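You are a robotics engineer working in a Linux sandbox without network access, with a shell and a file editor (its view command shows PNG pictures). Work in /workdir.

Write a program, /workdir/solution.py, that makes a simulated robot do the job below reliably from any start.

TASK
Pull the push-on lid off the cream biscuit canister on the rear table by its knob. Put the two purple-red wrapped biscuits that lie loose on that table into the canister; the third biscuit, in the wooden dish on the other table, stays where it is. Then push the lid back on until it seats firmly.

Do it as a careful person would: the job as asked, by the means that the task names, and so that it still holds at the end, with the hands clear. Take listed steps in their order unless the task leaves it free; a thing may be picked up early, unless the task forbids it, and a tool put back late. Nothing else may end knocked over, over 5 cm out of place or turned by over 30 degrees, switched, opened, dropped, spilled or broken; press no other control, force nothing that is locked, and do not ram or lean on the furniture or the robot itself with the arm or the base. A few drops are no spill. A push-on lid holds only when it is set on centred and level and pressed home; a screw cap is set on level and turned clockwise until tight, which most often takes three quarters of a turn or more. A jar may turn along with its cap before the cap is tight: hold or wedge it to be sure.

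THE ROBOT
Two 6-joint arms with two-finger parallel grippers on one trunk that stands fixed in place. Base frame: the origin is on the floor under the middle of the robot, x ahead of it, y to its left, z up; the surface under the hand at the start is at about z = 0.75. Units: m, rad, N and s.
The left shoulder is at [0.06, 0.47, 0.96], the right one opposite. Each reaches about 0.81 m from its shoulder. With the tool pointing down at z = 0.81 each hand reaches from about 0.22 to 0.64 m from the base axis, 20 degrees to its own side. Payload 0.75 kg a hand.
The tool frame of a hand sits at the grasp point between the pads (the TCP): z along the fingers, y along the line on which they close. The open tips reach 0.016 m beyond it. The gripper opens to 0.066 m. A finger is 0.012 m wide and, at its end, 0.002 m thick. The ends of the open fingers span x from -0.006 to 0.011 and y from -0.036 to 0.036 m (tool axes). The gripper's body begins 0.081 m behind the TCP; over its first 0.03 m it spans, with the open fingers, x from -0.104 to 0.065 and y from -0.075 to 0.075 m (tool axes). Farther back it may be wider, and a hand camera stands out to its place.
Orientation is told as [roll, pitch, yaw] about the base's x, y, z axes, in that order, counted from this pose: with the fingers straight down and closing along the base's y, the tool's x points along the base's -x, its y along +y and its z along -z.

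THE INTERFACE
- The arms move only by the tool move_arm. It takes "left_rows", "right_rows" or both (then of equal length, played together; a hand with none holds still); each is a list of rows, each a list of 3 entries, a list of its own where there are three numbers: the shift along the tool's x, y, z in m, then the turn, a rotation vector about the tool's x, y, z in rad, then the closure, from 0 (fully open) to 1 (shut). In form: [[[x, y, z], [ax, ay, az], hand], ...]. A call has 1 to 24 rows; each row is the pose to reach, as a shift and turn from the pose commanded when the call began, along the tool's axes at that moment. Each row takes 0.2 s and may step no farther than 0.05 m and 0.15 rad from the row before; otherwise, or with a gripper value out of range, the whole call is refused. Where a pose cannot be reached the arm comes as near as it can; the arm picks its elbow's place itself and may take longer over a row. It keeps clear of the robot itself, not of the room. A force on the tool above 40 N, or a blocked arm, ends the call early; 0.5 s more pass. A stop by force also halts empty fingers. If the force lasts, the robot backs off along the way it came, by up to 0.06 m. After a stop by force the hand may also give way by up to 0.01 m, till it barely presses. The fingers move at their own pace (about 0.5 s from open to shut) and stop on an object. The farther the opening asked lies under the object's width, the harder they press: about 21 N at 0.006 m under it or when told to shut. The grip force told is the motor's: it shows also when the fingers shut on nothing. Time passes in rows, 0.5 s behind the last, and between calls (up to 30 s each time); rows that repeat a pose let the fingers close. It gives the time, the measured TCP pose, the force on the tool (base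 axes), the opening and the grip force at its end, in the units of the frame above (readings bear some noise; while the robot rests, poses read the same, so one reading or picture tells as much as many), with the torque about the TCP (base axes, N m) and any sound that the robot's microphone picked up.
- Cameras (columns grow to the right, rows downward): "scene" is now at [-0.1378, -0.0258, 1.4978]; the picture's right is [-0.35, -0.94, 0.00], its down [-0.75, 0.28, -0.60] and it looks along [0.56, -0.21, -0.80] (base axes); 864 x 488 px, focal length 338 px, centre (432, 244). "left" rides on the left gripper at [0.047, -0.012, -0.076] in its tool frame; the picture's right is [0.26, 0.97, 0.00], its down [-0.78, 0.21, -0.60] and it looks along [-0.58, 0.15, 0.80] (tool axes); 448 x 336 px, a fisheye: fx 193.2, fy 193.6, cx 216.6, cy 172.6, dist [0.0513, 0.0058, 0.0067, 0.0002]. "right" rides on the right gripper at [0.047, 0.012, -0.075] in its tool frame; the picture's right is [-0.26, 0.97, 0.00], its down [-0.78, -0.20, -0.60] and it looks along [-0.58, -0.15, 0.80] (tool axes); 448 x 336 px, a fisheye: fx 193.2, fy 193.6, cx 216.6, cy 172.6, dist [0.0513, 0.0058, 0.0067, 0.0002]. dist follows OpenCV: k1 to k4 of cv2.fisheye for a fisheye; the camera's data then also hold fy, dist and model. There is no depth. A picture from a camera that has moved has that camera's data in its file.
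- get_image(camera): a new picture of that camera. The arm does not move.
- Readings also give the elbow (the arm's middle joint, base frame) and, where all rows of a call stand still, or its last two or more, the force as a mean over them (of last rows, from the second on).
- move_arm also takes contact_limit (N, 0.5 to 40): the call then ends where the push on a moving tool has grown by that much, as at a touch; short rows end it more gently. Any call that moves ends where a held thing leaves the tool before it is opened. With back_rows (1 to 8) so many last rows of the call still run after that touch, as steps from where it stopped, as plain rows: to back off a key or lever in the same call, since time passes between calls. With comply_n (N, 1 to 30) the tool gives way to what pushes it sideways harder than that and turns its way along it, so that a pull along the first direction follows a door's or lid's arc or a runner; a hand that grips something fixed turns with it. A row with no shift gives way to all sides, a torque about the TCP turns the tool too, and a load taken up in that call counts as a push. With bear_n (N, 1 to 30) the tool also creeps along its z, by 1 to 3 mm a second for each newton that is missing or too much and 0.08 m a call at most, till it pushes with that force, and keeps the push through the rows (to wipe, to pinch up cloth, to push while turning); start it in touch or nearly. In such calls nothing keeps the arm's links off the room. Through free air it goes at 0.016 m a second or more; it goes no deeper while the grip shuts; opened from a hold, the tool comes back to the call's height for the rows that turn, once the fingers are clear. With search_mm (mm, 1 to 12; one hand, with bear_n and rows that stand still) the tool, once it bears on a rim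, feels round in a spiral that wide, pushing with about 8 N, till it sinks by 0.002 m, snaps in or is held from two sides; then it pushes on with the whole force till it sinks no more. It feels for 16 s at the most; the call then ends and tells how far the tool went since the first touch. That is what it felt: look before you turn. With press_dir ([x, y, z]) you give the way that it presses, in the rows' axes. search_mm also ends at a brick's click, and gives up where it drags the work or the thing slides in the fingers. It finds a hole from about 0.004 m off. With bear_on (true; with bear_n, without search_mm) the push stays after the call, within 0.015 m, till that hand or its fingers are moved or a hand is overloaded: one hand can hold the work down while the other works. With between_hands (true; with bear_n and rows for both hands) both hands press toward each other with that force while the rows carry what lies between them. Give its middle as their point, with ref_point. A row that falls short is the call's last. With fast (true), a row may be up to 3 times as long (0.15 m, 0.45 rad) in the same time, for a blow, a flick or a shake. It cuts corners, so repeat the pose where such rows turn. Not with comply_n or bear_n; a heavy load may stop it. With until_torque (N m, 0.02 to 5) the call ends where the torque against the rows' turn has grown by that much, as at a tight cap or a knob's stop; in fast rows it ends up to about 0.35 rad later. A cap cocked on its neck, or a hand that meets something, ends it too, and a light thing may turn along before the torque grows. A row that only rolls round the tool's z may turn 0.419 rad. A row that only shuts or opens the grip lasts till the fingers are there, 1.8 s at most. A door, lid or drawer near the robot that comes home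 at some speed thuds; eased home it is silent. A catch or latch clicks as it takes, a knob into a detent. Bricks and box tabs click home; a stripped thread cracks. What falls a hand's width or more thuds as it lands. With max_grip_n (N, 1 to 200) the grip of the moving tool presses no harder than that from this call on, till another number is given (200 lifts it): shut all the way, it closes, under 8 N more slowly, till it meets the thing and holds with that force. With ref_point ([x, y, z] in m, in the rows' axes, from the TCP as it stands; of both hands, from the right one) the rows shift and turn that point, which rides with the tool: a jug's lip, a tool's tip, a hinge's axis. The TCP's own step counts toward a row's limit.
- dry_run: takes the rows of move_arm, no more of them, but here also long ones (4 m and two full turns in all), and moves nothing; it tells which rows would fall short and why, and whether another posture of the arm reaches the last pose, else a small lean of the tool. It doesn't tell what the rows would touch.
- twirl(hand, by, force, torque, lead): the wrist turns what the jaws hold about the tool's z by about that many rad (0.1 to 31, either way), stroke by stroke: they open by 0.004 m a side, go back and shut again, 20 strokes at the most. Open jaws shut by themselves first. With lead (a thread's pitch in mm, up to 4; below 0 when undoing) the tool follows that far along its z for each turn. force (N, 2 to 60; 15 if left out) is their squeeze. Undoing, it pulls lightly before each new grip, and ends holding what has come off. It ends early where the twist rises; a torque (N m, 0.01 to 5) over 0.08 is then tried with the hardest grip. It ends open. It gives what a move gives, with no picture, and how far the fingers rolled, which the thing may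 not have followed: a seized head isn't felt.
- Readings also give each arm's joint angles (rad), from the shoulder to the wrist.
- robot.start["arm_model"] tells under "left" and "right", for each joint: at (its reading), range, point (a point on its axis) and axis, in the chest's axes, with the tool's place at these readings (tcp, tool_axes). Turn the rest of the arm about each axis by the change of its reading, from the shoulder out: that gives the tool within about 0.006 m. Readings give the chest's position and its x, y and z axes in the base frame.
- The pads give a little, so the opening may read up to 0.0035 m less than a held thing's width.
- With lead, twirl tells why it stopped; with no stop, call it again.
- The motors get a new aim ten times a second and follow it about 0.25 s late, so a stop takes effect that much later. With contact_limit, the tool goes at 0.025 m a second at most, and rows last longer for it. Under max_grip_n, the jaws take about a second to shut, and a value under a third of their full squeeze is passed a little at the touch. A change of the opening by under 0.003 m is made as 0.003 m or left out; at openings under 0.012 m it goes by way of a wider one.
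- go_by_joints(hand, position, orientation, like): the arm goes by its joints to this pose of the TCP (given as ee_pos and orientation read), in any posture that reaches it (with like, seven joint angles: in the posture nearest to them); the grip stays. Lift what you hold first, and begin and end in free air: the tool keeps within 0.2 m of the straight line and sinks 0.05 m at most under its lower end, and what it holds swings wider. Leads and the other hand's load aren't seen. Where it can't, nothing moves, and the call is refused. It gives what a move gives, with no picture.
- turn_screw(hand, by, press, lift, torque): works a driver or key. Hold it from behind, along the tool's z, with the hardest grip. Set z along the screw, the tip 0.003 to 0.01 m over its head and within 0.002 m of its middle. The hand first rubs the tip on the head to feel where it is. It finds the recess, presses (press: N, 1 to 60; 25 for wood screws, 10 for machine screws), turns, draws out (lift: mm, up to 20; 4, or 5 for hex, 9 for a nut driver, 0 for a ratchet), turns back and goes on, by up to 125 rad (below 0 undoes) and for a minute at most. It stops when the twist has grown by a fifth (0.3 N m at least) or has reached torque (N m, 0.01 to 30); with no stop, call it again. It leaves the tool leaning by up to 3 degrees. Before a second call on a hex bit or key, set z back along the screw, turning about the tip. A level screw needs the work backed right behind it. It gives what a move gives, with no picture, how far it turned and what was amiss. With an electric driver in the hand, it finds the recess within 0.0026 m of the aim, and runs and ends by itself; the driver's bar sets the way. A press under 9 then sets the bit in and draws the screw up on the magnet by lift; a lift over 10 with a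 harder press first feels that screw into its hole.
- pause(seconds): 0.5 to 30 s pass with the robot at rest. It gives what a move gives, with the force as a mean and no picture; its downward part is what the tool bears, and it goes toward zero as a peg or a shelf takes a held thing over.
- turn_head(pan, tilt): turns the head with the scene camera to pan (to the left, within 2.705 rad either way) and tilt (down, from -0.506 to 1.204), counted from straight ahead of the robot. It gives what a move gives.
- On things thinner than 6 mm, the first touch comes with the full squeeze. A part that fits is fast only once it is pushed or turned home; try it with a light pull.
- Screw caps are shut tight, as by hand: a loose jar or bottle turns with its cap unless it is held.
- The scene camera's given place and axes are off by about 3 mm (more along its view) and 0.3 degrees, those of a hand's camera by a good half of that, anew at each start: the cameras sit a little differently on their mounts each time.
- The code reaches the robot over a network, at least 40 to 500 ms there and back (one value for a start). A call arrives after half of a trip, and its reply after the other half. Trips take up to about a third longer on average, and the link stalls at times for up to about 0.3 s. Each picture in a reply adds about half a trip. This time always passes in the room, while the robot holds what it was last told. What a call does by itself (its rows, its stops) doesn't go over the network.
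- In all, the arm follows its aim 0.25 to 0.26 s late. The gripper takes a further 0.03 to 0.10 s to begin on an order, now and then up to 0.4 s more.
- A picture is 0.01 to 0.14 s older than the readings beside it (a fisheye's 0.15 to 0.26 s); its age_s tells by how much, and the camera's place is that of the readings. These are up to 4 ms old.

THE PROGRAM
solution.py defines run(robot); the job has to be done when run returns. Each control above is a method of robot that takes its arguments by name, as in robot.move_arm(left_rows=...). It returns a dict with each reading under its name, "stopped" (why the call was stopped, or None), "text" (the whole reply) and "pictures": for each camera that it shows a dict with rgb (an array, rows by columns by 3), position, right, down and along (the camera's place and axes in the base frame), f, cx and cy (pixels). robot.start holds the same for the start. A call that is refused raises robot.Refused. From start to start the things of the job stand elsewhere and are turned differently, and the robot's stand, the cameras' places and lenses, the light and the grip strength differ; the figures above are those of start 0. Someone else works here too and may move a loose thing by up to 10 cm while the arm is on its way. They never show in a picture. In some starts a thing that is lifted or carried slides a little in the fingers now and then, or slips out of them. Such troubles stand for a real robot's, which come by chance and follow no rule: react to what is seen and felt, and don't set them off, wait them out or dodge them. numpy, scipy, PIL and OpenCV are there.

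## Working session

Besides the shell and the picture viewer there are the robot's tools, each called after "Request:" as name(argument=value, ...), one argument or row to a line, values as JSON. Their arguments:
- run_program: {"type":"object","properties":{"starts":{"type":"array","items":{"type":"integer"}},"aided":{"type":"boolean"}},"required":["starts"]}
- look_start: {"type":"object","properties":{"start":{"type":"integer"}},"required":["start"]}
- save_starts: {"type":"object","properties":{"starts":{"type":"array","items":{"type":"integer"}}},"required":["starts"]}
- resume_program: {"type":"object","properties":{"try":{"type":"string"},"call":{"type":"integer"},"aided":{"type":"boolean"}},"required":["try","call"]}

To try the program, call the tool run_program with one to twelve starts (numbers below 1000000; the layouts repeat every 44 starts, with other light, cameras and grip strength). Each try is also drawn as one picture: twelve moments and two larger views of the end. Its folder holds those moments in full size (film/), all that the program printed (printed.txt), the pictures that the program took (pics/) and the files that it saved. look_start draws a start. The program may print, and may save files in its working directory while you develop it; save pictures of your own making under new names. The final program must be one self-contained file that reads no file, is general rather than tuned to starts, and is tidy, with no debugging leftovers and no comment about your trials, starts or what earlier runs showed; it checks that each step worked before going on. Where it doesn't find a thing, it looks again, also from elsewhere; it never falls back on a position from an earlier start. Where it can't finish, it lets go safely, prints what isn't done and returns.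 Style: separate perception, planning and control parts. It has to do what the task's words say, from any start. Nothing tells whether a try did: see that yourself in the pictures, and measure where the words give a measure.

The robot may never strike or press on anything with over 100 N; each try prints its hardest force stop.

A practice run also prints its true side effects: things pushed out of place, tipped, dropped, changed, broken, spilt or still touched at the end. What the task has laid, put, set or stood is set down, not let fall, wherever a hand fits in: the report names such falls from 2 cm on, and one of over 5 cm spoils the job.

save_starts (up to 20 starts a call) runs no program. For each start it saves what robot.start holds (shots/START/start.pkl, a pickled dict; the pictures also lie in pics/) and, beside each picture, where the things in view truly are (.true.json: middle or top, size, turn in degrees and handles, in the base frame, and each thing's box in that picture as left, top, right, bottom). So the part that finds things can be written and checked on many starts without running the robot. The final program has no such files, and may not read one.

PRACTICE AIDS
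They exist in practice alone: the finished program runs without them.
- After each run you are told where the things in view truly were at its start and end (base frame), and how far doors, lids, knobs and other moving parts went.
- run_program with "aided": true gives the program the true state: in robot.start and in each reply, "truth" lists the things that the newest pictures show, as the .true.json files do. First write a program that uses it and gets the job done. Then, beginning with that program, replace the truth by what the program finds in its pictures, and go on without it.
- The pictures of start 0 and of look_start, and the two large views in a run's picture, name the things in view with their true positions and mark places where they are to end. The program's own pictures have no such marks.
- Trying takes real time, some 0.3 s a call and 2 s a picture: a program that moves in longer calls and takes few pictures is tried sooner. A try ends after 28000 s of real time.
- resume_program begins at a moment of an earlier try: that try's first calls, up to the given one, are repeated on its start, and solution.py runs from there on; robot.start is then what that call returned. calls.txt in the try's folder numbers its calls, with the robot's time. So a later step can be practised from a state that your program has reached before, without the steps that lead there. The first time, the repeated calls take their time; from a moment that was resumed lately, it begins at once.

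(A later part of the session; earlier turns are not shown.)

```bash
cd /workdir/dev; cat p2_plan.py
```

```text
# ======================================================================================
# Planning
# ======================================================================================

SIDES = ("left", "right")
SHOULDERS = {"left": np.array([0.06, 0.47, 0.96]), "right": np.array([0.06, -0.47, 0.96])}
UPPER_ARM = np.array([0.0595, 0.0, 0.3])
FOREARM = 0.3
HAND_LENGTH = 0.2
# Waist, shoulder, elbow, forearm roll, wrist pitch, hand roll: within the joints' stops,
# and short of the stretched elbow and the straight wrist.
JOINT_RANGE = np.array([[-2.0, -1.3, 0.48, -2.6, 0.1, -2.9], [2.0, 1.2, 2.9, 2.6, 2.1, 2.9]])
STRAIGHT_DOWN = np.diag([-1.0, 1.0, -1.0])
PARKED = np.array([0.0, -0.25, 1.55, 0.0, 1.6, 0.0])
STRETCHED = 0.3                  # the least elbow angle that can still be steered
EASY_REACH = 0.575               # from the shoulder to the wrist
TRAVEL_Z = RIM_Z + KNOB_TOP + 0.03
BASE_PLATE = (Pose([0.0, 0.0, 0.733]), np.array([0.36, 1.22, 0.2]))
NO_LOAD = np.zeros((0, 3))

SWERVES = (0.0, -0.4, 0.4, -0.8, 0.8)
KNOB_IN_HAND = np.array([0.0025, 0.0, 0.008])
KNOB_TILTS = (0.4, 0.6, 0.8, 1.0)
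RELEASE_OPENING = 0.042
HANGING_HEIGHT = 0.125           # over the place of release: there a biscuit clears the rim
PAD_END = np.array([0.003, 0.0, 0.011])
PICK_TILTS = (0.65, 0.5, 0.8)
INSERTION_TILTS = (0.45, 0.6, 0.75, 0.9, 1.05)
RELAY_COST = 5.0
RELAY_TILTS = (0.0, 0.3, 0.55, 0.8)
RELAY_TWISTS = [(skew, lean) for skew in (0.0, -0.3, 0.3, -0.55, 0.55) for lean in (0.0, -0.15, 0.15)]


def hand_attitude(azimuth, tilt, camera_low=True):
    """Fingers tilted from the vertical towards an azimuth, closing along a level line."""
    return rot_z(azimuth) @ rot_y(-tilt) @ STRAIGHT_DOWN @ rot_z(0.0 if camera_low else np.pi)


def azimuth_of(tool):
    """The way that a hand with its camera low is tilted."""
    return bearing(tool.R[:, 1]) - np.pi / 2


def facing(grip, azimuth):
    """The same grip, turned about the vertical through the thing."""
    return Pose([0, 0, 0], rot_z(azimuth - azimuth_of(grip))) @ grip


def arm_chain(side, joints):
    """The elbow, the wrist and the tool's pose at these joint angles."""
    R = rot_z(joints[0]) @ rot_y(joints[1])
    elbow = SHOULDERS[side] + R @ UPPER_ARM
    R = R @ rot_y(joints[2])
    wrist = elbow + FOREARM * R[:, 2]
    R = R @ rot_z(joints[3]) @ rot_y(joints[4]) @ rot_z(joints[5])
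    return elbow, wrist, Pose(wrist + HAND_LENGTH * R[:, 2], R)


def tool_pose(side, joints):
    return arm_chain(side, joints)[2]


def joint_torques(side, joints, force):
    """What the joints have to give for the tool to push with this force."""
    here = tool_pose(side, joints).p
    return np.array([(tool_pose(side, joints + step).p - here) @ force / 1e-5 for step in 1e-5 * np.eye(6)])


def solve_joints(side, tool):
    """The elbow-up joint angles for a tool pose, or for the nearest one if it is too far."""
    reach = tool.p - HAND_LENGTH * tool.axis - SHOULDERS[side]
    upper, crank = np.linalg.norm(UPPER_ARM), np.arctan2(UPPER_ARM[0], UPPER_ARM[2])
    bend = np.arccos(np.clip((reach @ reach - upper ** 2 - FOREARM ** 2) / (2 * upper * FOREARM), -1, 1))
    lean = (np.arctan2(np.hypot(reach[0], reach[1]), reach[2])
            - np.arctan2(FOREARM * np.sin(bend), upper + FOREARM * np.cos(bend)))
    waist = bearing(reach)
    M = (rot_z(waist) @ rot_y(lean + bend)).T @ tool.R
    return np.array([waist, lean - crank, bend + crank, np.arctan2(M[1, 2], M[0, 2]),
                     np.arccos(np.clip(M[2, 2], -1, 1)), np.arctan2(M[2, 1], -M[2, 0])])


def joint_room(side, tool):
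    """The least angle between a joint and the end of its range; below 0 the pose is out of reach."""
    joints = solve_joints(side, tool)
    return float(min((joints - JOINT_RANGE[0]).min(), (JOINT_RANGE[1] - joints).min()))


def lifted(side, tool, height):
    """The pose that much higher, drawn in towards the shoulder if it would stretch the arm."""
    tool = tool.raised(height)
    reach = tool.p - HAND_LENGTH * tool.axis - SHOULDERS[side]
    excess = np.hypot(reach[0], reach[1]) - np.sqrt(EASY_REACH ** 2 - reach[2] ** 2)
    return tool.shifted(-np.clip(excess, 0, 0.3 * height) * heading(bearing(reach)))


def lowest(tool, load):
    """The height of the lowest point of the hand and its load (points in the tool frame)."""
    return tool.apply(np.vstack([HAND_BODY, finger_points(FULL_OPENING)[::4], load]))[:, 2].min()


def aloft(side, tool, load=NO_LOAD):
    """The pose over this one at which the hand and its load clear everything on the table."""
    return lifted(side, tool, max(TRAVEL_Z - lowest(tool, load), 0))


def travel_path(side, start, end, load=NO_LOAD):
    """Joint angles from one pose aloft to another, arched so that nothing dips on the way."""
    count = int(np.abs(end - start).max() / 0.12) + 2
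    shares = np.arange(1, count + 1) / count
    floor = min(TRAVEL_Z, *(lowest(tool_pose(side, joints), load) for joints in (start, end))) - 0.01
    for arch in np.arange(0, 0.6, 0.04):
        path = start + np.outer(shares, end - start) - np.outer(np.sin(np.pi * shares), [0, arch, 0, 0, 0, 0])
        if all(lowest(tool_pose(side, joints), load) > floor for joints in path):
            break
    return list(path)


def cylinder_gap(points, centre, radius, top):
    aside = np.hypot(points[:, 0] - centre[0], points[:, 1] - centre[1]) - radius
    return np.hypot(np.maximum(aside, 0), np.maximum(points[:, 2] - top, 0))


def box_gap(points, pose, size):
    return np.linalg.norm(np.maximum(np.abs(pose.inverse().apply(points)) - size / 2, 0), axis=1)


def room_gap(world, points, but=None):
    """The distance from each point to the nearest thing on the table, leaving one out."""
    gaps = [world.table.gap(points), box_gap(points, *BASE_PLATE)]
    if world.canister is not but:
        gaps.append(cylinder_gap(points, world.canister.p, CAN_RADIUS, RIM_Z))
    if world.lid is not None and world.lid is not but:
        gaps.append(cylinder_gap(points, world.lid.p, LID_RADIUS, world.lid.p[2] + 0.010))
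        gaps.append(cylinder_gap(points, world.lid.p, KNOB_RADIUS, world.lid.p[2] + KNOB_TOP))
    gaps += [box_gap(points, biscuit, BISCUIT_SIZE) for biscuit in world.biscuits if biscuit is not but]
    return np.min(gaps, 0)


def mishap_cost(world, side, tool):
    """What has gone wrong once is tried another way the next time, if there is one."""
    return sum(2 * np.exp((np.trace(tool.R.T @ tried.R) - 3) / 0.06) for hand, tried in world.mishaps
               if hand == side and flat_distance(tool.p, tried.p) < 0.12)


def stance_cost(world, side, tool, opening, at=None):
    """How awkward it is to come down to this pose at a thing; infinite if it cannot be done."""
    column = [tool, lifted(side, tool, 0.09), aloft(side, tool)]
    room = min(joint_room(side, pose) for pose in column)
    if room < 0.05 or np.ptp([solve_joints(side, pose) for pose in column], axis=0).max() > 1.2:
        return np.inf
    gap = np.inf
    for pose in column[:2]:
        elbow, wrist, _ = arm_chain(side, solve_joints(side, pose))
        body = pose.apply(HAND_BODY)
        gap = min(gap, room_gap(world, body).min() - 0.008, body[:, 2].min() - TABLE_Z - 0.005,
                  room_gap(world, pose.apply(finger_points(opening)), at).min(),
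                  room_gap(world, np.linspace(elbow, wrist, 12)).min() - 0.055)
    if gap < 0.004:
        return np.inf
    cramped = 4 * max(0.35 - room, 0) + 60 * max(0.14 - room, 0)
    stretched = 4 * max(1.0 - solve_joints(side, tool)[2], 0)
    return cramped + stretched + 100 * max(0.018 - gap, 0) + mishap_cost(world, side, tool)


@dataclass
class Stance:
    side: str
    tool: Pose                   # in the frame of the thing that the hand is at, if there is one
    cost: float


def cheapest(options):
    feasible = [option for option in options if option and option.cost < np.inf]
    return min(feasible, key=lambda option: option.cost, default=None)


def knob_grip(side, place, tilt, swerve=0.0):
    """The tool in the frame of a lid that lies here, with the knob between the ends of the pads."""
    R = hand_attitude(bearing(place - SHOULDERS[side]) + swerve, tilt)
    return Pose(KNOB_Z * UP - R @ KNOB_IN_HAND, R)


def knob_grasp(world, side, place, tilt):
    grasps = []
    for swerve in SWERVES:
        grip = knob_grip(side, place, tilt, swerve)
        cost = stance_cost(world, side, Pose(place) @ grip, LID.opening, world.lid)
        grasps.append(Stance(side, grip, cost + abs(swerve)))
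    return cheapest(grasps)


def bare_spots(world, kind):
    spots = search_places(kind.rest_z, step=0.03)
    return spots[world.table.bare_radius(spots) >= kind.radius + 0.012]


def plan_rest(world, side, kind, grip):
    """The tool's pose for setting a held thing down on a bare spot, out of the way of the hands."""
    spots = bare_spots(world, kind)
    costs = 30 * np.maximum(kind.radius + 0.035 - world.table.bare_radius(spots), 0)
    costs += 10 * np.maximum(np.linalg.norm((spots - SHOULDERS[side])[:, :2], axis=1) - 0.55, 0)
    for thing in [world.canister] + world.biscuits:
        costs += 8 * np.maximum(0.24 - np.linalg.norm((spots - thing.p)[:, :2], axis=1), 0)
    options = []
    for k in np.argsort(costs)[:40]:
        if len(options) >= 8 * len(SWERVES) and cheapest(options):
            break
        for swerve in SWERVES:
            tool = Pose(spots[k]) @ facing(grip, bearing(spots[k] - SHOULDERS[side]) + swerve)
            options.append(Stance(side, tool, costs[k] + abs(swerve) + stance_cost(world, side, tool, kind.opening)))
    return cheapest(options)


@dataclass
class LidMove:
    fetch: Stance                # in the frame of the lid
    leave: Stance
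    cost: float


def plan_lid_move(world, plan_leaving):
    """Which hand takes the lid, and how, so that it can also leave it well."""
    moves = []
    for side, tilt in itertools.product(SIDES, KNOB_TILTS):
        fetch = knob_grasp(world, side, world.lid.p, tilt)
        leave = fetch and plan_leaving(fetch, tilt)
        if leave:
            moves.append(LidMove(fetch, leave, fetch.cost + leave.cost + 0.5 * (tilt - KNOB_TILTS[0])))
    return cheapest(moves)


def plan_opening(world):
    return plan_lid_move(world, lambda fetch, tilt: plan_rest(world, fetch.side, LID, fetch.tool))


def plan_closing(world):
    return plan_lid_move(world, lambda fetch, tilt: knob_grasp(world, fetch.side, world.canister.p, tilt))


def dipped_lid(azimuth, dip, outside, depth):
    """The lid in the frame of the mouth, dipping its near edge this far outside the wall and under the rim."""
    edge = Pose([-CAN_RADIUS - outside, 0, -depth], rot_y(-dip))
    return Pose([0, 0, 0], rot_z(azimuth)) @ edge @ Pose([CAN_RADIUS, 0, LID_SKIRT], rot_z(-azimuth))


def biscuit_grip(end, tilt, along=0.027, skew=0.0, lean=0.0):
    """The tool in a biscuit's frame: across it, `along` from its middle, with the tips just over the table."""
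    R = rot_z(end + skew) @ rot_x(lean) @ hand_attitude(0.0, tilt)
    tool = Pose(-along * heading(end) - R @ PAD_END, R)
    tips = tool.apply(finger_points(BISCUIT.opening))
    return tool.raised(0.0015 - BISCUIT_SIZE[2] / 2 - tips[:, 2].min())


@functools.lru_cache(maxsize=None)
def deepest_insertion(pick_tilt, tilt):
    """The tool, in the frame of the mouth, that hangs a biscuit as deep as the fingers fit in.

    The hand is rolled over from the pick, so both tilts add up to stand the biscuit on end.
    """
    load = biscuit_grip(0.0, pick_tilt).inverse().apply(BISCUIT_SHAPE)
    points = np.vstack([load, finger_points(RELEASE_OPENING), HAND_BODY])
    R = hand_attitude(0.0, tilt, camera_low=False)
    for depth in np.arange(0.04, -0.02, -0.002):
        tools = [Pose([ahead, 0, -depth], R) for ahead in np.arange(0, 0.036, 0.002)]
        gaps = []
        for tool in tools:
            placed = tool.apply(points)
            off_wall = np.hypot(placed[:, 0], placed[:, 1]) - MOUTH_RADIUS
            gaps.append(np.hypot(off_wall, np.maximum(placed[:, 2], 0)).min())
        if max(gaps) > 0.009:
            return tools[int(np.argmax(gaps))]
    return None


def mouth_lookout(insertion):
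    """The tool, in the frame of the mouth, drawn back so far that the camera sees it past the load."""
    tool = insertion.raised(HANGING_HEIGHT)
    eye, ray = tool.apply(HAND_CAMERA), tool.R @ [-0.15, 0, 1]
    return tool.shifted(ray * eye[2] / ray[2] - eye)


def plan_insertion(world, side, pick_tilt):
    """The tool's pose, in the canister's frame, at which a biscuit picked with this tilt is let go."""
    options = []
    radial = bearing(world.canister.p - SHOULDERS[side])
    for tilt, swerve in itertools.product(INSERTION_TILTS, np.arange(-3.0, 3.1, 0.3)):
        deepest = deepest_insertion(pick_tilt, tilt)
        if deepest is not None:
            tool = Pose([0, 0, 0], rot_z(radial + swerve)) @ deepest
            above = (tool.raised(HANGING_HEIGHT + 0.015), mouth_lookout(tool))
            room = min(joint_room(side, world.canister @ pose) for pose in above)
            if room > 0.12:
                cost = stance_cost(world, side, world.canister @ tool, RELEASE_OPENING, world.canister)
                cost += 40 * (0.03 + deepest.p[2]) + 0.1 * abs(swerve) + max(0.35 - room, 0)
                options.append(Stance(side, tool, cost))
    return cheapest(options)


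@dataclass
class BiscuitMove:
    biscuit: Pose
    fetch: Stance
    insertion: Stance            # None if the biscuit is only moved to a better place
    place: Pose
    cost: float


class BiscuitPlanner:
    """Brings a biscuit to the canister: at once, or by way of a place where it is better taken."""

    def __init__(self, world):
        self.world = world
        self.insertions = {(side, tilt): plan_insertion(world, side, tilt) for side in SIDES for tilt in PICK_TILTS}

    def direct(self, biscuit, ends=(0.0, np.pi)):
        moves = []
        for ((side, tilt), insertion), end in itertools.product(self.insertions.items(), ends):
            if insertion:
                grip = biscuit_grip(end, tilt)
                cost = stance_cost(self.world, side, biscuit @ grip, BISCUIT.opening, biscuit)
                cost += abs(tilt - PICK_TILTS[0])
                moves.append(BiscuitMove(biscuit, Stance(side, grip, cost), insertion, None, cost + insertion.cost))
        return cheapest(moves)

    def _relay_grasps(self, biscuit):
        grasps = []
        for side, end, tilt, (skew, lean) in itertools.product(SIDES, (0.0, np.pi), RELAY_TILTS, RELAY_TWISTS):
            for along in (0.0, 0.022, -0.022):
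                grip = biscuit_grip(end, tilt, along, skew, lean)
                cost = stance_cost(self.world, side, biscuit @ grip, BISCUIT.opening, biscuit)
                grasps.append(Stance(side, grip, cost + 3 * abs(skew) + 5 * abs(lean) + 10 * abs(along)))
        return sorted((grasp for grasp in grasps if grasp.cost < np.inf), key=lambda grasp: grasp.cost)

    def _relay_places(self):
        places = []
        spots = bare_spots(self.world, BISCUIT)
        for spot, yaw in itertools.product(spots, np.arange(-1.6, 1.7, 0.8)):
            onward = self.direct(Pose(spot, rot_z(yaw)), ends=(0.0,))
            if onward:
                crowded = 30 * max(0.09 - self.world.table.bare_radius(spot), 0)
                places.append((onward.cost + crowded, Pose(spot, rot_z(yaw))))
        return sorted(places, key=lambda place: place[0])

    def relay(self, biscuit):
        best = None
        for fetch, (onward, place), end in itertools.product(
                self._relay_grasps(biscuit)[:12], self._relay_places(), (0.0, np.pi)):
            least = RELAY_COST + fetch.cost + onward + flat_distance(place.p, biscuit.p)
            if best is None or least < best.cost:
                place = place @ Pose([0, 0, 0], rot_z(end))
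                cost = least + stance_cost(self.world, fetch.side, place @ fetch.tool, BISCUIT.opening, biscuit)
                best = cheapest([best, BiscuitMove(biscuit, fetch, None, place, cost)])
        return best

    def best_move(self):
        move = cheapest(map(self.direct, self.world.biscuits))
        if move and move.cost < RELAY_COST:
            return move
        return cheapest([move, *map(self.relay, self.world.biscuits)])


def overlook(side):
    """A pose from which a hand's camera has the middle of the table in view, clear of the fingers."""
    azimuth = bearing(np.array([np.mean(WORK_X), np.mean(WORK_Y), 0]) - SHOULDERS[side])
    return Pose(SHOULDERS[side] + 0.38 * heading(azimuth) + 0.16 * UP, hand_attitude(azimuth, 0.6))


def lookout(place):
    """A hand and a pose, high over the table, from which its camera looks at this place."""
    side = min(SIDES, key=lambda side: flat_distance(place, SHOULDERS[side]))
    azimuth = bearing(place - SHOULDERS[side])
    distance = np.clip(flat_distance(place, SHOULDERS[side]) - 0.02, 0.3, 0.55)
    spot = SHOULDERS[side] + distance * heading(azimuth)
    return side, Pose([spot[0], spot[1], TRAVEL_Z + 0.03], hand_attitude(azimuth, 0.1))
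```

```bash
cd /workdir/dev; cat p3_ctrl.py
```

```text
# ======================================================================================
# Control
# ======================================================================================

class Setback(Exception):
    """A step did not work out."""


class Link:
    """The robot and its newest readings."""

    def __init__(self, robot):
        self.robot = robot
        self.readings = robot.start
        self.sounds = ""

    def call(self, name, **arguments):
        try:
            reply = getattr(self.robot, name)(**arguments)
        except self.robot.Refused as refusal:
            raise Setback(f"{name} was refused ({refusal})") from refusal
        if "left_ee_pos" in reply:
            self.readings = reply
        self.sounds += str(reply.get("heard") or "")
        return reply

    def look(self, camera):
        return View(self.call("get_image", camera=camera)["pictures"][camera])


class Arm:
    """Moves one arm so that its readings, not merely its commands, arrive at a pose.

    A soft joint rests short of its aim by a sag and by its friction, which both grow with the
    weight that it bears. They are added to the aim, and so is the error that was left nearby.
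    """

    SAG = np.array([0, -0.045, -0.0185, 0, -0.014, 0])                   # for each m of lever
    LOAD_FRICTION = np.array([0, 0.0215, 0.006, 0, 0.005, 0])
    FRICTION = np.array([0.0024, 0.007, 0.005, 0.0025, 0.003, 0.0025])
    STIFFNESS = np.array([600, 300, 600, 100, 100, 100])                 # N m for each rad
    ROWS = 24

    def __init__(self, link, side):
        self.link, self.side = link, side
        self.mirror = np.array([1, 1, 1, 1, 1, 1] if side == "right" else [-1, 1, 1, -1, 1, -1])
        self.command = self.pose
        self.command_known = False
        self.closure = float(np.clip(1 - self.opening / FULL_OPENING, 0, 1))
        self.held = None         # the kind of thing in the fingers
        self.hold = None         # the tool in that thing's frame
        self.goal = None         # the pose that the hand is on its way to, or is working at
        self.trim = np.zeros(6)

    def _reading(self, name):
        return self.link.readings[f"{self.side}_{name}"]

    @property
    def pose(self):
        return Pose(self._reading("ee_pos"),
                    Rotation.from_euler("xyz", self._reading("orientation")).as_matrix() @ STRAIGHT_DOWN)

    @property
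    def joints(self):
        return solve_joints(self.side, self.pose)

    @property
    def opening(self):
        return self._reading("gripper_width")

    @property
    def load(self):
        """The held thing's points in the tool frame."""
        return self.hold.inverse().apply(self.held.shape) if self.held else NO_LOAD

    def _aim(self, joints, way=0.0):
        """The joint angles to ask for, so that joints that turn this way (-1 to 1) arrive here."""
        elbow, wrist, tool = arm_chain(self.side, joints)
        upper, fore, hand = np.diff([SHOULDERS[self.side], elbow, wrist, tool.p], axis=0) @ heading(joints[0])
        levers = np.array([0, 1.35 * upper + fore + 0.4 * hand, fore + 0.4 * hand, 0, hand, 0])
        return joints + self.trim + self.SAG * levers + way * (self.FRICTION + self.LOAD_FRICTION * np.abs(levers))

    def _aims(self, path):
        """The commanded poses that bring the joints along a path."""
        last = self.joints
        way = (solve_joints(self.side, self.command) - self._aim(last)) / (self._aim(last, 1) - self._aim(last))
        aims = []
        for joints in path:
            way = np.clip(np.clip(way, -1, 1) + (joints - last) / 0.002, -1, 1)
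            self.trim *= np.exp(-np.abs(joints - last).max() / 0.4)
            aims.append(tool_pose(self.side, self._aim(joints, way)))
            last = joints
        return aims

    def _send(self, aims, repeats):
        """Run through these commanded poses; returns why the robot stopped early, if it did."""
        poses = []
        for start, end in zip([self.command] + aims, aims):
            step = max(np.linalg.norm(end.p - start.p) / 0.048,
                       np.linalg.norm(turn_vector(start.R.T @ end.R)) / 0.145)
            poses += [start.towards(end, k / (int(step) + 1)) for k in range(1, int(step) + 2)]
        poses += [poses[-1]] * repeats
        for first in range(0, len(poses), self.ROWS):
            batch = poses[first:first + self.ROWS]
            steps = [self.command.inverse() @ pose for pose in batch]
            rows = [[step.p.tolist(), turn_vector(step.R).tolist(), self.closure] for step in steps]
            stopped = self.link.call("move_arm", **{f"{self.side}_rows": rows})["stopped"]
            if stopped:
                self.command, self.command_known = self.pose, False
                return stopped
            self.command = batch[-1]
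        return None

    def _follow(self, path, free):
        stopped = self._send(self._aims(path), repeats=2)
        if stopped and free:
            raise Setback(f"the {self.side} arm was stopped ({stopped})")
        if free:
            self.trim = np.clip(self.trim + 0.7 * (path[-1] - self.joints), -0.025, 0.025)
        return stopped

    def _anchor(self):
        """In free air: give an absolute command, since all other moves count from the last one."""
        if not self.command_known or self._reading("joint angles")[5] < 0:
            joints = self.joints
            self.command = tool_pose(self.side, self._aim(joints))
            self.link.call("go_by_joints", hand=self.side, position=self.command.p.tolist(),
                           orientation=Rotation.from_matrix(self.command.R @ STRAIGHT_DOWN).as_euler("xyz").tolist(),
                           like=np.insert(joints * self.mirror, 2, 0.0).tolist())
            self.command_known = True

    def move(self, *targets, speed=0.12, free=True):
        """Go along straight lines through these poses. Unless `free`, the hand may touch things."""
        path = []
        for start, end in zip((self.pose,) + targets, targets):
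            turning = np.linalg.norm(turn_vector(start.R.T @ end.R))
            count = int(max(np.linalg.norm(end.p - start.p) / (0.2 * speed), turning / speed)) + 1
            path += [solve_joints(self.side, start.towards(end, k / count)) for k in range(1, count + 1)]
        if path[-1][2] < STRETCHED:
            raise Setback(f"a pose is out of the {self.side} arm's reach")
        return self._follow(path, free)

    def settle(self, target, tolerance=0.0015, speed=0.12):
        """Go straight to a pose in free air and work off what error is left."""
        for _ in range(4):
            self.move(target, speed=speed)
            if np.linalg.norm(self.pose.p - target.p) < tolerance:
                break

    def relax(self):
        """Stop pushing on whatever the hand touches."""
        self._send([tool_pose(self.side, self._aim(self.joints))], repeats=1)

    def lower(self, start, depth, step=0.003):
        """Go down from a pose in small steps until something holds the hand up; tells whether it did."""
        drag = None
        for sunk in np.linspace(0, depth, int(np.ceil(depth / step)) + 1)[1:]:
            stopped = self.move(start.raised(-sunk), speed=0.04, free=False)
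            force = self._reading("wrist_force")[2]
            drag = drag or np.clip(force, 6, 12)
            if stopped or force > drag + 5 or self.pose.p[2] > start.p[2] - sunk + step + 0.004:
                self.relax()
                return True
        return False

    def push(self, force):
        """Push down on what the hand touches, with about this force and none to the side."""
        torques = joint_torques(self.side, self.joints, -force * UP)
        aim = tool_pose(self.side, self._aim(self.joints, np.clip(torques, -1, 1)) + torques / self.STIFFNESS)
        return self._send([self.command.towards(aim, share) for share in (0.25, 0.5, 0.75, 1.0)], repeats=2)

    def rise(self):
        """Go up until the hand and its load are clear of everything on the table."""
        height = TRAVEL_Z - lowest(self.pose, self.load)
        if height > 0.02:
            self.move(lifted(self.side, self.pose, min(height, 0.09)), aloft(self.side, self.pose, self.load))

    def _travel(self, joints):
        self.rise()
        self._anchor()
        if np.abs(joints - self.joints).max() > 0.03:
            self._follow(travel_path(self.side, self.joints, joints, self.load), free=True)

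    def go_over(self, tool):
        self.goal = tool
        self._travel(solve_joints(self.side, aloft(self.side, tool, self.load)))

    def park(self):
        self.goal = None
        self._travel(PARKED)

    def set_opening(self, opening):
        self.closure = float(np.clip(1 - opening / FULL_OPENING, 0, 1))
        self._send([self.command], repeats=2)

    def grip(self, hold, *kinds):
        """Shut the fingers on a thing; its width tells of which of these kinds it is."""
        self.set_opening(0.0)
        self.held, self.hold = min(kinds, key=lambda kind: abs(kind.width - self.opening)), hold
        self.check_grip()

    def has_grip(self):
        return self.held is not None and -0.006 < self.opening - self.held.width < 0.012

    def check_grip(self):
        if not self.has_grip():
            raise Setback(f"the {self.side} hand does not hold what it should")

    def release(self, opening):
        self.held = self.hold = None
        self.set_opening(opening)

    def look(self, with_load=False):
        view = self.link.look(self.side)
        view.hide_fingers(self.pose, self.opening)
        if self.held and not with_load:
            view.hide(self.pose.apply(self.load), 6)
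        return view

    def hide_in(self, view):
        """Mark the arm, the hand and the load as hidden in the head camera's view."""
        elbow, wrist, tool = arm_chain(self.side, self.joints)
        for ends in ((SHOULDERS[self.side], elbow), (elbow, wrist)):
            view.hide(np.vstack([end + box_points([-0.05] * 3, [0.05] * 3) for end in ends]))
        for part in filter(len, (HAND_BODY, finger_points(FULL_OPENING), self.load)):
            view.hide(tool.apply(part), 6)
```

```bash
cd /workdir/dev; cat p4_job.py; cat dwrap.py d_blind.py build.sh notes.sh
```

```text
# ======================================================================================
# The job
# ======================================================================================

BISCUIT_COUNT = 2
MOST_STEPS = 30
MOST_SETBACKS = 12
HEAD_POSES = ((0.0, 0.95), (0.25, 0.85), (-0.25, 1.05))
SEARCH_PLACES = [np.array([x, y, TABLE_Z]) for y in (0.3, 0.1, -0.1, -0.3) for x in (0.35, 0.6)]
# Dip, distance outside the wall and depth under the rim of the lid's near edge, as it is put on.
OVER_THE_RIM = (0.17, 0.007, -0.008)
HOOKING = ((0.17, 0.007, 0.008), (0.17, -0.004, 0.009), (0.0, -0.004, 0.009), (0.0, 0.0, 0.010))
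PRESS_FORCES = (8, 15, 22, 29, 36)
FIRM_PRESS = 15


class Job:
    """Looks at the table, takes the step that is due, and looks again."""

    def __init__(self, robot):
        self.link = Link(robot)
        self.arms = {side: Arm(self.link, side) for side in SIDES}
        self.world = None
        self.found_lid = None            # what only a hand camera has shown
        self.found_biscuits = []
        self.mishaps = []
        self.stowed = 0
        self.lost_over_mouth = 0

    @property
    def lid_is_fast(self):
        """The lid pops as it comes off and snaps as it seats."""
        return self.link.sounds.rfind("snap") >= self.link.sounds.rfind("pop")

    @property
    def is_filled(self):
        return self.stowed >= BISCUIT_COUNT and not self.world.biscuits

    # ---- looking ----

    def look_round(self, around=None, least=CLEAR):
        """What the head camera shows of the table; the head turns if it does not see the canister."""
        for arm in self.arms.values():
            arm.park()
        for pan, tilt in HEAD_POSES:
            if np.abs(np.subtract(self.link.readings["head pan, tilt"], (pan, tilt))).max() > 0.02:
                self.link.call("turn_head", pan=pan, tilt=tilt)
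                self.link.call("pause", seconds=0.5)
            world = read_scene(self.link.look("scene"), around, least, self.found_lid, self.found_biscuits)
            if world:
                return world
        return None

    def survey(self):
        world = self.look_round() or self.look_round(self.search_canister(), FAINT)
        if world is None:
            raise Setback("the canister is not in sight")
        self.world = replace(world, mishaps=self.mishaps)
        self.stowed = max(min(self.stowed, BISCUIT_COUNT - len(world.biscuits)), 0)

    def look_from(self, side, pose):
        arm = self.take(side)
        arm.go_over(pose)
        arm.move(pose)
        return arm.look()

    def search_canister(self):
        """About where the hand cameras see the canister from high up; None if they do not."""
        for side in SIDES:
            mouth, lid = find_canister(self.look_from(side, overlook(side)), least=LIKELY)
            if mouth or lid:
                return (mouth or lid).pose.p
        return None

    def search_table(self, find, hints=()):
        """Look for a thing with the hand cameras, first where the head camera sees badly."""
        def look_at(place):
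            view = self.look_from(*lookout(place))
            view.hide(self.world.canister.apply(CAN_SHAPE))
            return find(view, place)

        for place in [*hints, self.world.canister.p + [0.12, 0, 0], *SEARCH_PLACES]:
            glimpse = look_at(place)
            if glimpse:
                closer = look_at(glimpse.pose.p)
                return max(filter(None, (glimpse, closer)), key=lambda sighting: sighting.support * sighting.seen)
        return None

    def search_biscuit(self):
        def find(view, place):
            return next(iter(find_biscuits(view, around=place, span=0.2)), None)

        sighting = self.search_table(find, self.world.hints[:3])
        if sighting:
            self.found_biscuits = [sighting.pose]
        elif self.lost_over_mouth:
            self.stowed, self.lost_over_mouth = self.stowed + 1, self.lost_over_mouth - 1
        else:
            raise Setback("a biscuit is not in sight")

    def search_lid(self):
        self.found_lid = self.search_table(lambda view, place: find_lid(view, LID.rest_z, place, 0.15))
        if self.found_lid is None:
            raise Setback("the lid is not in sight")

    def check_canister(self):
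        """Make sure with the head camera, as far as the arms let it see, that the canister has stayed."""
        view = self.link.look("scene")
        for arm in self.arms.values():
            arm.hide_in(view)
        known = self.world.canister
        sighting = fit_mouth(view, known, pose_doubt(view))
        if sighting.seen > 0.3 and (sighting.support < 0.5 or flat_distance(sighting.pose.p, known.p) > 0.005):
            raise Setback("the canister has moved")

    def sight(self, arm, thing, grip, find):
        """Find a thing anew with the hand's camera, from higher up if need be, as the arm's readings have it."""
        sighting = find(arm.look(), thing.p[2], thing.p)
        if sighting is None:
            arm.move(lifted(arm.side, arm.pose, 0.03))
            sighting = find(arm.look(), thing.p[2], thing.p)
        leeway = 0.03 + 0.1 * np.linalg.norm(thing.p - arm.pose.p)      # for the error of the readings
        if sighting is None or flat_distance(sighting.pose.p, thing.p) > leeway:
            raise Setback("a thing is not where it was seen")
        return as_met(sighting.pose, arm.pose, grip)

    def sight_rim(self, arm, mouth, grip, least):
        """The mouth, corrected by the arc of it that shows between the fingers; None if none does."""
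        expected = mouth.shifted(mouth.p - as_met(mouth, arm.pose, grip).p)
        sighting = fit_mouth_arc(arm.look(), expected)
        return as_met(sighting.pose, arm.pose, grip) if sighting.support > least else None

    def home_in(self, arm, thing, grip, heights, find):
        """Come down over a thing, sighting it from each of these heights over the grip."""
        arm.go_over(thing @ grip)
        for height in heights:
            arm.settle(lifted(arm.side, thing @ grip, height), tolerance=0.004)
            thing = self.sight(arm, thing, grip, find)
        return thing

    # ---- handling ----

    def take(self, side):
        """The arm on this side, with the other one out of its way."""
        for other in self.arms.values():
            if other.side != side:
                other.park()
        return self.arms[side]

    def put_down(self, arm, tool):
        arm.go_over(tool)
        arm.check_grip()
        arm.move(lifted(arm.side, tool, 0.09), tool.raised(0.021))
        if not arm.lower(tool.raised(0.021), 0.051):
            raise Setback("the table was not felt")
        arm.release(arm.held.opening)
        arm.rise()

    def set_aside(self, arm):
        """After a setback: put down what the hand still holds."""
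        rest = plan_rest(self.world, arm.side, arm.held, arm.hold)
        if rest is None:
            raise Setback("no place was found to put a thing down")
        self.put_down(arm, rest.tool)

    def pick_lid(self, grasp):
        arm = self.take(grasp.side)
        arm.set_opening(LID.opening)
        self.found_lid = None
        lid = self.home_in(arm, self.world.lid, grasp.tool, (0.07, 0.025), functools.partial(find_lid, least=LIKELY))
        target = lid @ grasp.tool
        arm.settle(target.raised(0.004), speed=0.04)
        arm.move(target, speed=0.02, free=False)
        arm.grip(lid.inverse() @ arm.pose, LID)
        start = arm.pose
        arm.move(start.raised(0.02), speed=0.015, free=False)
        if self.lid_is_fast:
            arm.lower(start.raised(0.02), 0.03)
            arm.release(LID.opening)
            raise Setback("the lid did not come off")
        arm.move(start.raised(0.04), speed=0.04, free=False)
        arm.check_grip()
        return arm

    def open_canister(self):
        move = plan_opening(self.world)
        if move is None:
            raise Setback("no way was found to take the lid off")
        self.put_down(self.pick_lid(move.fetch), move.leave.tool)

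    def pick_biscuit(self, biscuit, grasp):
        arm = self.take(grasp.side)
        arm.set_opening(BISCUIT.opening)
        arm.go_over(biscuit @ grasp.tool)
        self.check_canister()
        self.found_biscuits = []
        find = functools.partial(find_biscuit, yaw=biscuit.yaw)
        target = self.home_in(arm, biscuit, grasp.tool, (0.10, 0.035), find) @ grasp.tool
        arm.settle(target.raised(0.018), speed=0.05)
        arm.move(target, speed=0.025, free=False)
        if arm.pose.p[2] > target.p[2] + 0.002:
            arm.relax()
        arm.grip(grasp.tool, BISCUIT, EDGEWISE_BISCUIT)
        arm.move(arm.pose.raised(0.03), speed=0.05, free=False)
        arm.check_grip()
        return arm

    def insert(self, arm, grip):
        """Hang the held biscuit into the canister and let it go."""
        drawn_back = self.world.canister @ mouth_lookout(grip)
        arm.go_over(drawn_back)
        arm.move(drawn_back)
        mouth = self.sight(arm, self.world.canister, grip, find_mouth)
        arm.move((mouth @ grip).raised(HANGING_HEIGHT))
        mouth = self.sight_rim(arm, mouth, grip, LIKELY) or mouth
        above = (mouth @ grip).raised(HANGING_HEIGHT)
        arm.settle(above, tolerance=0.004)
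        blocked = arm.lower(above, HANGING_HEIGHT - 0.035, step=0.012)
        arm.check_grip()
        mouth = self.sight_rim(arm, mouth, grip, FAINT)
        if mouth is None or (blocked and lowest(arm.pose, arm.load) > mouth.p[2] - 0.03):
            raise Setback("the biscuit does not hang in the canister")
        if not blocked:
            arm.lower((mouth @ grip).raised(0.035), 0.035, step=0.009)
        arm.release(RELEASE_OPENING)
        self.stowed += 1
        self.link.call("pause", seconds=0.5)
        arm.move(arm.pose.raised(0.05), speed=0.05, free=False)

    def move_biscuit(self):
        move = BiscuitPlanner(self.world).best_move()
        if move is None:
            raise Setback("no way was found to take a biscuit")
        arm = self.pick_biscuit(move.biscuit, move.fetch)
        if move.insertion:
            self.insert(arm, move.insertion.tool)
        else:
            self.put_down(arm, move.place @ move.fetch.tool)

    def close_canister(self):
        """The lid will hide the mouth, so the empty hand finds it first, in the same posture."""
        move = plan_closing(self.world)
        if move is None:
            raise Setback("no way was found to put the lid on")
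        arm, grip = self.take(move.leave.side), move.leave.tool
        arm.set_opening(FULL_OPENING)
        mouth = self.home_in(arm, self.world.canister, grip, (0.07, 0.012), find_mouth)
        self.pick_lid(move.fetch)
        self.hook_lid(arm, mouth, grip)
        self.press_lid(arm)

    def measure_hold(self, arm, azimuth):
        """See how the lid sits in the fingers; short of the canister, its edge shows against the table."""
        arm.check_grip()
        sighting = fit_held_lid(arm.look(with_load=True), arm.pose @ arm.hold.inverse())
        if sighting.support < 0.3:
            raise Setback("the lid does not sit in the fingers as it should")
        arm.hold = facing(sighting.pose.inverse() @ arm.pose, azimuth)

    def hook_lid(self, arm, mouth, grip):
        """Hook the lid's near edge over the rim, draw it against the wall, and lay the lid level."""
        azimuth = azimuth_of(grip)
        over = mouth @ dipped_lid(azimuth, *OVER_THE_RIM)
        arm.go_over((over @ grip).shifted(-0.12 * heading(azimuth)))
        self.check_canister()
        self.measure_hold(arm, azimuth)
        arm.move((over @ arm.hold).raised(0.015))
        arm.settle(over @ arm.hold, speed=0.03)
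        stages = [mouth @ dipped_lid(azimuth, *stage) @ arm.hold for stage in HOOKING]
        arm.move(*stages, speed=0.02, free=False)
        arm.check_grip()
        touched = arm.lower(stages[-1], 0.018)
        height = arm.pose.p[2] - (mouth @ arm.hold).p[2]
        if not (self.lid_is_fast or (touched and -0.006 < height < 0.008)):
            raise Setback("the lid did not slip over the rim")

    def press_lid(self, arm):
        """With the knob loose between the fingers, their tips press the lid home."""
        arm.release(LID.width + 0.006)
        for force in PRESS_FORCES:
            was_fast = self.lid_is_fast
            if arm.push(force) or (was_fast and force >= FIRM_PRESS):
                break
        arm.relax()
        arm.set_opening(LID.opening)
        arm.move(arm.pose.raised(0.04), speed=0.05, free=False)
        if not self.lid_is_fast:
            raise Setback("the lid did not snap home")

    # ---- deciding ----

    def note_losses(self):
        """Open a hand that has lost what it held."""
        for arm in self.arms.values():
            if arm.held and not arm.has_grip():
                if arm.held is not LID and flat_distance(arm.pose.p, self.world.canister.p) < 0.1:
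                    self.lost_over_mouth += 1
                arm.release(RELEASE_OPENING)

    def step(self):
        """Take the step that is due; tells whether the job is done."""
        self.note_losses()
        self.survey()
        holder = next((arm for arm in self.arms.values() if arm.held), None)
        if holder:
            self.set_aside(holder)
        elif not self.world.is_open:
            if self.is_filled and self.lid_is_fast:
                return True
            self.open_canister()
        elif self.world.biscuits:
            self.move_biscuit()
        elif not self.is_filled:
            self.search_biscuit()
        elif self.world.lid is None:
            self.search_lid()
        else:
            self.close_canister()
        return False

    def note_mishap(self):
        self.mishaps += [(arm.side, arm.goal) for arm in self.arms.values() if arm.goal]

    def wind_up(self):
        """Leave the hands empty and clear, as far as that can be done."""
        for _ in range(3):
            try:
                self.note_losses()
                for arm in self.arms.values():
                    if arm.held:
                        self.set_aside(arm)
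                    arm.park()
                return
            except Setback:
                self.note_mishap()

    def shortfall(self):
        """What is not done, in words."""
        left_out = max(BISCUIT_COUNT - self.stowed, 0)
        biscuits = f"{left_out} of the biscuits did not get into the canister, and " if left_out else ""
        return biscuits + "the lid has not been pushed home over both biscuits"


def run(robot):
    job = Job(robot)
    setbacks = 0
    for _ in range(MOST_STEPS):
        try:
            if job.step():
                print("Done: both biscuits are in the canister, and the lid has snapped home.")
                return
        except Setback as setback:
            print(f"Setback: {setback}.")
            job.note_mishap()
            setbacks += 1
            if setbacks >= MOST_SETBACKS:
                break
    job.wind_up()
    print(f"Not done: {job.shortfall()}.")
# ---------------- development wrapper ----------------
import pickle, time, traceback
np.set_printoptions(precision=4, suppress=True, linewidth=170)
class Logged:
    def __init__(s, robot):
        s._r = robot; s.start = robot.start; s.Refused = robot.Refused; s.log = [('start', {}, robot.start)]; s.last = robot.start
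    def __getattr__(s, name):
        def f(**k):
            r = getattr(s._r, name)(**k)
            s.log.append((name, k, r))
            if 'truth' in r: s.last = r
            if r.get('stopped') or r.get('heard'): note(name, 'stopped:', r.get('stopped'), 'heard:', r.get('heard'))
            return r
        return f
    def save(s):
        pickle.dump(s.log, open('log.pkl', 'wb'))
        pickle.dump(LAGS, open('lags.pkl', 'wb'))
        open('notes.txt', 'w').write('\n'.join(NOTES) + '\n')
LAGS = []; NOTES = []; ROBOT = None
def note(*a): NOTES.append(f'{len(ROBOT.log) - 1:3d} ' + ' '.join(map(str, a)))
def mm(v): return np.round(np.asarray(v) * 1000, 1)
def truth(name):
    return [t for t in ROBOT.last.get('truth', []) if t['name'] == name]
def tstate():
    return ' '.join(f"{t['name'][:3]}{t['centre']}t{t['tilt']}" for n in ('biscuit canister', 'lid', 'wrapped biscuit') for t in truth(n) if t['centre'][0] < .9)
def rel(az=0.0):
    c, l = truth('biscuit canister'), truth('lid')
    if not (c and l): return 'unseen ' + tstate()
    d = rot_z(-az) @ (np.array(l[0]['centre']) - c[0]['centre'] - [0, 0, .076])
    return f"lid{mm(d).round()} t{l[0]['tilt']} can{c[0]['centre']} t{c[0]['tilt']}"
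_follow0 = Arm._follow
def _follow1(self, path, free, **o):
    st = self.joints; way = np.sign(path[-1] - (path[-2] if len(path) > 1 else st))
    r = _follow0(self, path, free, **o)
    if self.command_known:
        LAGS.append(dict(i=len(ROBOT.log) - 1, side=self.side, free=free, start=st, target=path[-1], cmd=solve_joints(self.side, self.command), meas=self.joints, way=way, n=len(path),
                         wrench=np.r_[self._reading('wrist_force'), self._reading('ft_torque')], err=self.pose.p - tool_pose(self.side, path[-1]).p))
    return r
Arm._follow = _follow1
def spy(owner, name, show=None):
    f = getattr(owner, name) if owner else globals()[name]
    def g(*a, **k):
        if not show: note('>', name, tstate())
        r = f(*a, **k)
        if show: note(name, show(r, *a))
        return r
    setattr(owner, name, g) if owner else globals().__setitem__(name, g)
def sg(s): return 'None' if s is None else f'{s.pose.p} tilt{np.degrees(s.pose.axis[:2]).round(1)} yaw{np.degrees(s.pose.yaw):.0f} sup{s.support:.2f} seen{s.seen:.2f}'
spy(None, 'find_lid', lambda r, v, *a: ('S ' if v.fisheye is None else 'H ') + sg(r))
spy(None, 'find_mouth', lambda r, v, *a: ('S ' if v.fisheye is None else 'H ') + sg(r))
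spy(None, 'find_biscuits', lambda r, v, *a: ('S ' if v.fisheye is None else 'H ') + ' | '.join(map(sg, r)))
spy(Arm, 'lower', lambda r, s, st, *a: f'{r} sunk {mm(st.p - s.pose.p)} {rel() if s.held is LID and s.pose.p[2] > .87 else tstate()}')
spy(None, 'fit_held_lid', lambda r, v, g: f'{sg(r)} d{mm(r.pose.p - g.p)} {np.degrees(angle_between(r.pose.axis, g.axis)):.1f}')
spy(Arm, 'push', lambda r, s, f: f"{f} {s._reading('wrist_force')} {rel()}")
spy(Arm, 'grip', lambda r, s, *a: f'{s.opening} {tstate()}')
for n in ('open_canister', 'pick_biscuit', 'insert', 'put_down', 'search', 'close_canister', 'survey', 'set_aside', 'hook_lid'):
    if hasattr(Job, n): spy(Job, n)
spy(None, 'fit_mouth_arc', lambda r, v, g: f'{sg(r)} d{mm(r.pose.p - g.p)}')
_init0 = Setback.__init__
def _init1(self, *a): note('SETBACK', *a); _init0(self, *a)
Setback.__init__ = _init1
main = globals().get('run')
def run(robot):
    global ROBOT
    ROBOT = robot = Logged(robot)
    try:
        main(robot)
    except Exception:
        print(traceback.format_exc()[-900:])
    finally:
        print('END', rel(), [t['centre'] for t in truth('wrapped biscuit') if t['centre'][0] < .9])
        robot.save()
_fl = fit_lid
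def fit_lid(view, guess):
    s = _fl(view, guess)
    return replace(s, support=s.support * .62) if view.fisheye is None and guess.p[2] > .8 else s
#!/bin/bash
# build.sh [dev file]
cd /workdir/dev
cat p0_head.py p1_percept.py $(ls p2_plan.py p3_ctrl.py p4_job.py 2>/dev/null) > core.py
if [ -n "$1" ]; then cat core.py "$@" > ../solution.py; else cp core.py ../solution.py; fi
#!/bin/bash
# notes.sh RUN [pattern]
for d in /workdir/runs/$1*; do echo "== $d"; grep -E "${2:-.}" $d/notes.txt | sed 's/, /,/g; s/\b0\.\([0-9]\)/.\1/g' | cut -c1-${W:-170}; done
```

```bash
cd /workdir/dev; cat t_edge3.py t_edge.py t_scene.py t_false2.py dbg.py d_fake.py; ls ../runs | tail -30
```

```text
from dbg import *
run='027_start88'; log=logof(run)
P=np.array([.318,-.196,.758]); V=[]
for i in (107,110,130,136,276,278,284,314,316):
    if log[i][0]!='get_image': continue
    v,tool,r=load(run,i,log)
    V+=[(i,v,p) for p in red_patches(v) if flat_distance(p,P)<.06]
print([i for i,_,_ in V])
for w in (.0055,.0065,.0075):
  for z in (.010,.016,.020):
    L=band([(w,z),(w*.9,.0237),(.0014,.0255)])
    S=[max(fit_label(v,p,L,'red'),key=lambda s:s.support) for i,v,p in V]
    print(w,z,[f'{s.support:.2f}' for s in S],[((s.pose.p-P)*1000).round().astype(int).tolist() for s in S][:6:2])
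from dbg import *
for pt in PICK_TILTS:
  for t in INSERTION_TILTS:
    g=deepest_insertion(pt,t)
    if g is None: continue
    o=f'{pt} {t}'
    for sh in (BISCUIT_SHAPE,EDGEWISE_SHAPE):
        P=g.apply(biscuit_grip(0.,pt).inverse().apply(sh)); r=np.hypot(P[:,0],P[:,1])
        o+=f' | gap {1000*(MOUTH_RADIUS-r.max()):.0f} low {1000*P[:,2].min():.0f}'
    print(o)
run='027_start88'; log=logof(run)
P=np.array([.318,-.196,.758]); ims=[]
for i in (107,110,114,130,136,276,278,288):
    v,tool,r=load(run,i,log)
    for patch in red_patches(v):
        if flat_distance(patch,P)>.06: continue
        o=f'{i}'
        for label in (LABEL_SHAPE,EDGEWISE_LABEL):
            for cue in ('red','glossy red'):
                s=max(fit_label(v,patch,label,cue),key=lambda s:s.support); o+=f' | {s.support:.2f} {((s.pose.p-P)*1000).round()} {np.degrees(s.pose.yaw):.0f}'
        print(o)
import pickle,json,time,sys
from core import *
np.set_printoptions(precision=0,suppress=True)
D=pickle.load(open('survey.pkl','rb'))
for s in sorted(D):
    pic,th=D[s]
    t0=time.time(); v=View(pic); L=find_lid(v,RIM_Z)
    lid=[t for t in th if t['name']=='lid'][0]
    o=f'{s} '+('nolid' if L is None else f"{(L.pose.p-lid['centre'])[:2]*1000} {L.support:.2f}")
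    if L: v.hide(np.vstack([L.pose.apply(CAN_SHAPE),L.pose.apply(LID_SHAPE),L.pose.apply(KNOB_SHAPE)]),1)
    for b in find_biscuits(v):
        t=min([t for t in th if 'wrapped' in t['name']],key=lambda t:flat_distance(t['centre'],b.pose.p))
        o+=f" | {(b.pose.p-t['centre'])[:2]*1000} {(np.degrees(b.pose.yaw)-t['yaw']+90)%180-90:.0f} {b.support:.2f} {b.seen:.1f}"
    print(o,'%.1fs'%(time.time()-t0))
from dbg import *
import glob,os,re
from multiprocessing import Pool
def one(d):
    run=os.path.basename(d); log=logof(run); R=[]
    ids=[int(l[:3]) for l in open(d+'/notes.txt') if 'find_mouth S' in l]
    for i in sorted(set([ids[0],ids[1],ids[-2],ids[-1]])):
        th=log[i][2]['truth']; can=[t['centre'] for t in th if t['name']=='biscuit canister'][0]; lid=[t['centre'] for l in log[:i+1] for t in l[2].get('truth',[]) if t['name']=='lid'][-1:]
        snd=''.join(str(l[2].get('heard') or '') for l in log[:i])
        closed=snd.rfind('snap')>=snd.rfind('pop')
        for name,f,true in (('mouth',lambda v:find_mouth(v,RIM_Z),None if closed else can),('lidtop',lambda v:find_lid(v,RIM_Z),can if closed else None),('lidtab',lambda v:find_lid(v,LID.rest_z),None if closed else lid[0])):
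            v,_,_=load(run,i,log); FITS.clear()
            if name=='lidtab': v.hide(Pose([can[0],can[1],RIM_Z]).apply(np.vstack([CAN_SHAPE,WHOLE_LID]) if closed else CAN_SHAPE),4)
            f(v); ok=[x[2] for x in FITS if x[2].seen>.25]
            t=[s for s in ok if true is not None and flat_distance(s.pose.p,true)<.02]; n=[s for s in ok if not(true is not None and flat_distance(s.pose.p,true)<.02)]
            if true is not None: R.append((name+' true',max([s.support for s in t],default=0),run,i,0))
            if n: s=max(n,key=lambda s:s.support); R.append((name+' false',s.support,run,i,s.pose.p[:2].round(2).tolist()))
    return R
if __name__=='__main__':
    R=sum(Pool(2).map(one,sorted(sum([glob.glob(f'../runs/{r}*') for r in sys.argv[1].split(',')],[]))),[])
    for k in sorted({r[0] for r in R}):
        v=sorted([r for r in R if r[0]==k],key=lambda r:r[1],reverse='false' in k)
        print(k,len(v),[(round(float(r[1]),2),r[2][4:],r[3],r[4]) for r in v[:7]])
import sys,core
from core import *
from show import logof
np.set_printoptions(precision=4,suppress=True,linewidth=150)
def load(run,i,log=None):
    log=log or logof(run)
    c,p=list(log[i][2]['pictures'].items())[0]
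    r=[l[2] for l in log[:i] if 'left_ee_pos' in l[2]][-1]; v=View(p); tool=None
    if c!='scene':
        tool=Pose(r[c+'_ee_pos'],Rotation.from_euler('xyz',r[c+'_orientation']).as_matrix()@STRAIGHT_DOWN); v.hide_fingers(tool,r[c+'_gripper_width'])
    return v,tool,r
FITS=[]
_f=core.fit_outline
def fo(view,parts,*a):
    s=_f(view,parts,*a); FITS.append((view,parts,s)); return s
core.fit_outline=fo
def draw(fit,k=2,cue=False):
    v,parts,s=fit
    im=v.rgb[:,:,::-1].astype(np.uint8) if not cue else cv2.cvtColor(np.clip((v.cues[cue]-np.percentile(v.cues[cue],5))*400,0,255).astype(np.uint8),cv2.COLOR_GRAY2BGR)
    im=cv2.resize(im,None,fx=k,fy=k,interpolation=cv2.INTER_CUBIC)
    for sh,c,least,n in parts:
        px=v.project(v.outline(s.pose.apply(sh),n)); nn,g,st,vis=find_edges(v,c,px,2)
        for u,gg,ss,vv in zip(px,g,st,vis):
            col=(128,128,128) if not vv else (0,0,255) if ss<.8*least else (0,255,255) if abs(gg)>1.2 else (255,0,0)
            cv2.circle(im,(int((u[0]+.5)*k),int((u[1]+.5)*k)),2 if k>1 else 1,col,-1)
    cs,_=cv2.findContours(cv2.resize(v.hidden,None,fx=k,fy=k),cv2.RETR_LIST,cv2.CHAIN_APPROX_NONE); cv2.drawContours(im,cs,-1,(0,255,0),1)
    cv2.putText(im,f'{s.support:.2f}',(5,20),0,.6,(0,255,0),2)
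    return im
def out(ims,n=2):
    while len(ims)%n: ims.append(ims[0]*0)
    cv2.imwrite('/workdir/pics/sheet.png',np.vstack([np.hstack(ims[i:i+n]) for i in range(0,len(ims),n)]))


# ---------------- faked disturbances ----------------
_rs = read_scene
FAKE = dict(rng=None, done=set())
def read_scene(view, known_lid=None, known_biscuits=()):
    if FAKE['rng'] is None:
        seed = int(abs(ROBOT.start['left_ee_pos'][0]) * 1e4 + abs(ROBOT.start['right_ee_pos'][1]) * 1e4)
        FAKE['rng'] = np.random.default_rng(seed); FAKE['mode'] = seed % 2
        print('mode', FAKE['mode'])
    rng = FAKE['rng']
    if FAKE['mode'] == 1:
        g = globals(); fb, fl = g['find_biscuits'], g['find_lid']
        g['find_biscuits'] = lambda v, *a, **k: []
        g['find_lid'] = lambda v, z, *a, **k: fl(v, z, *a, **k) if z > .8 else None
        rp = g['red_patches']
        if rng.random() < .5: g['red_patches'] = lambda *a: []
        try: return _rs(view, known_lid, known_biscuits)
        finally: g['find_biscuits'], g['find_lid'], g['red_patches'] = fb, fl, rp
    w = _rs(view, known_lid, known_biscuits)
    key = (w.is_open, len(w.biscuits))
    if key not in FAKE['done']:
        FAKE['done'].add(key)
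        d = heading(rng.uniform(0, 6.28)) * rng.uniform(.02, .1)
        what = 'can' if not w.is_open or rng.random() < .4 else 'bis' if w.biscuits else 'lid'
        note('FAKE', what, mm(d))
        if what == 'can':
            w.canister = w.canister.shifted(d)
            if not w.is_open: w.lid = w.lid.shifted(d)
        elif what == 'lid': w.lid = w.lid.shifted(d)
        else: w.biscuits = [b.shifted(d) @ Pose([0, 0, 0], rot_z(rng.normal() * .3)) for b in w.biscuits]
    return w
024_start60
024_start61
024_start62
024_start63
024_start64
025_start105
025_start65
025_start66
025_start67
025_start68
025_start69
025_start70
025_start71
025_start72
025_start73
025_start74
025_start75
026_start100
026_start105
026_start110
026_start119
026_start88
026_start98
027_start100
027_start105
027_start107
027_start110
027_start116
027_start142
027_start88
```

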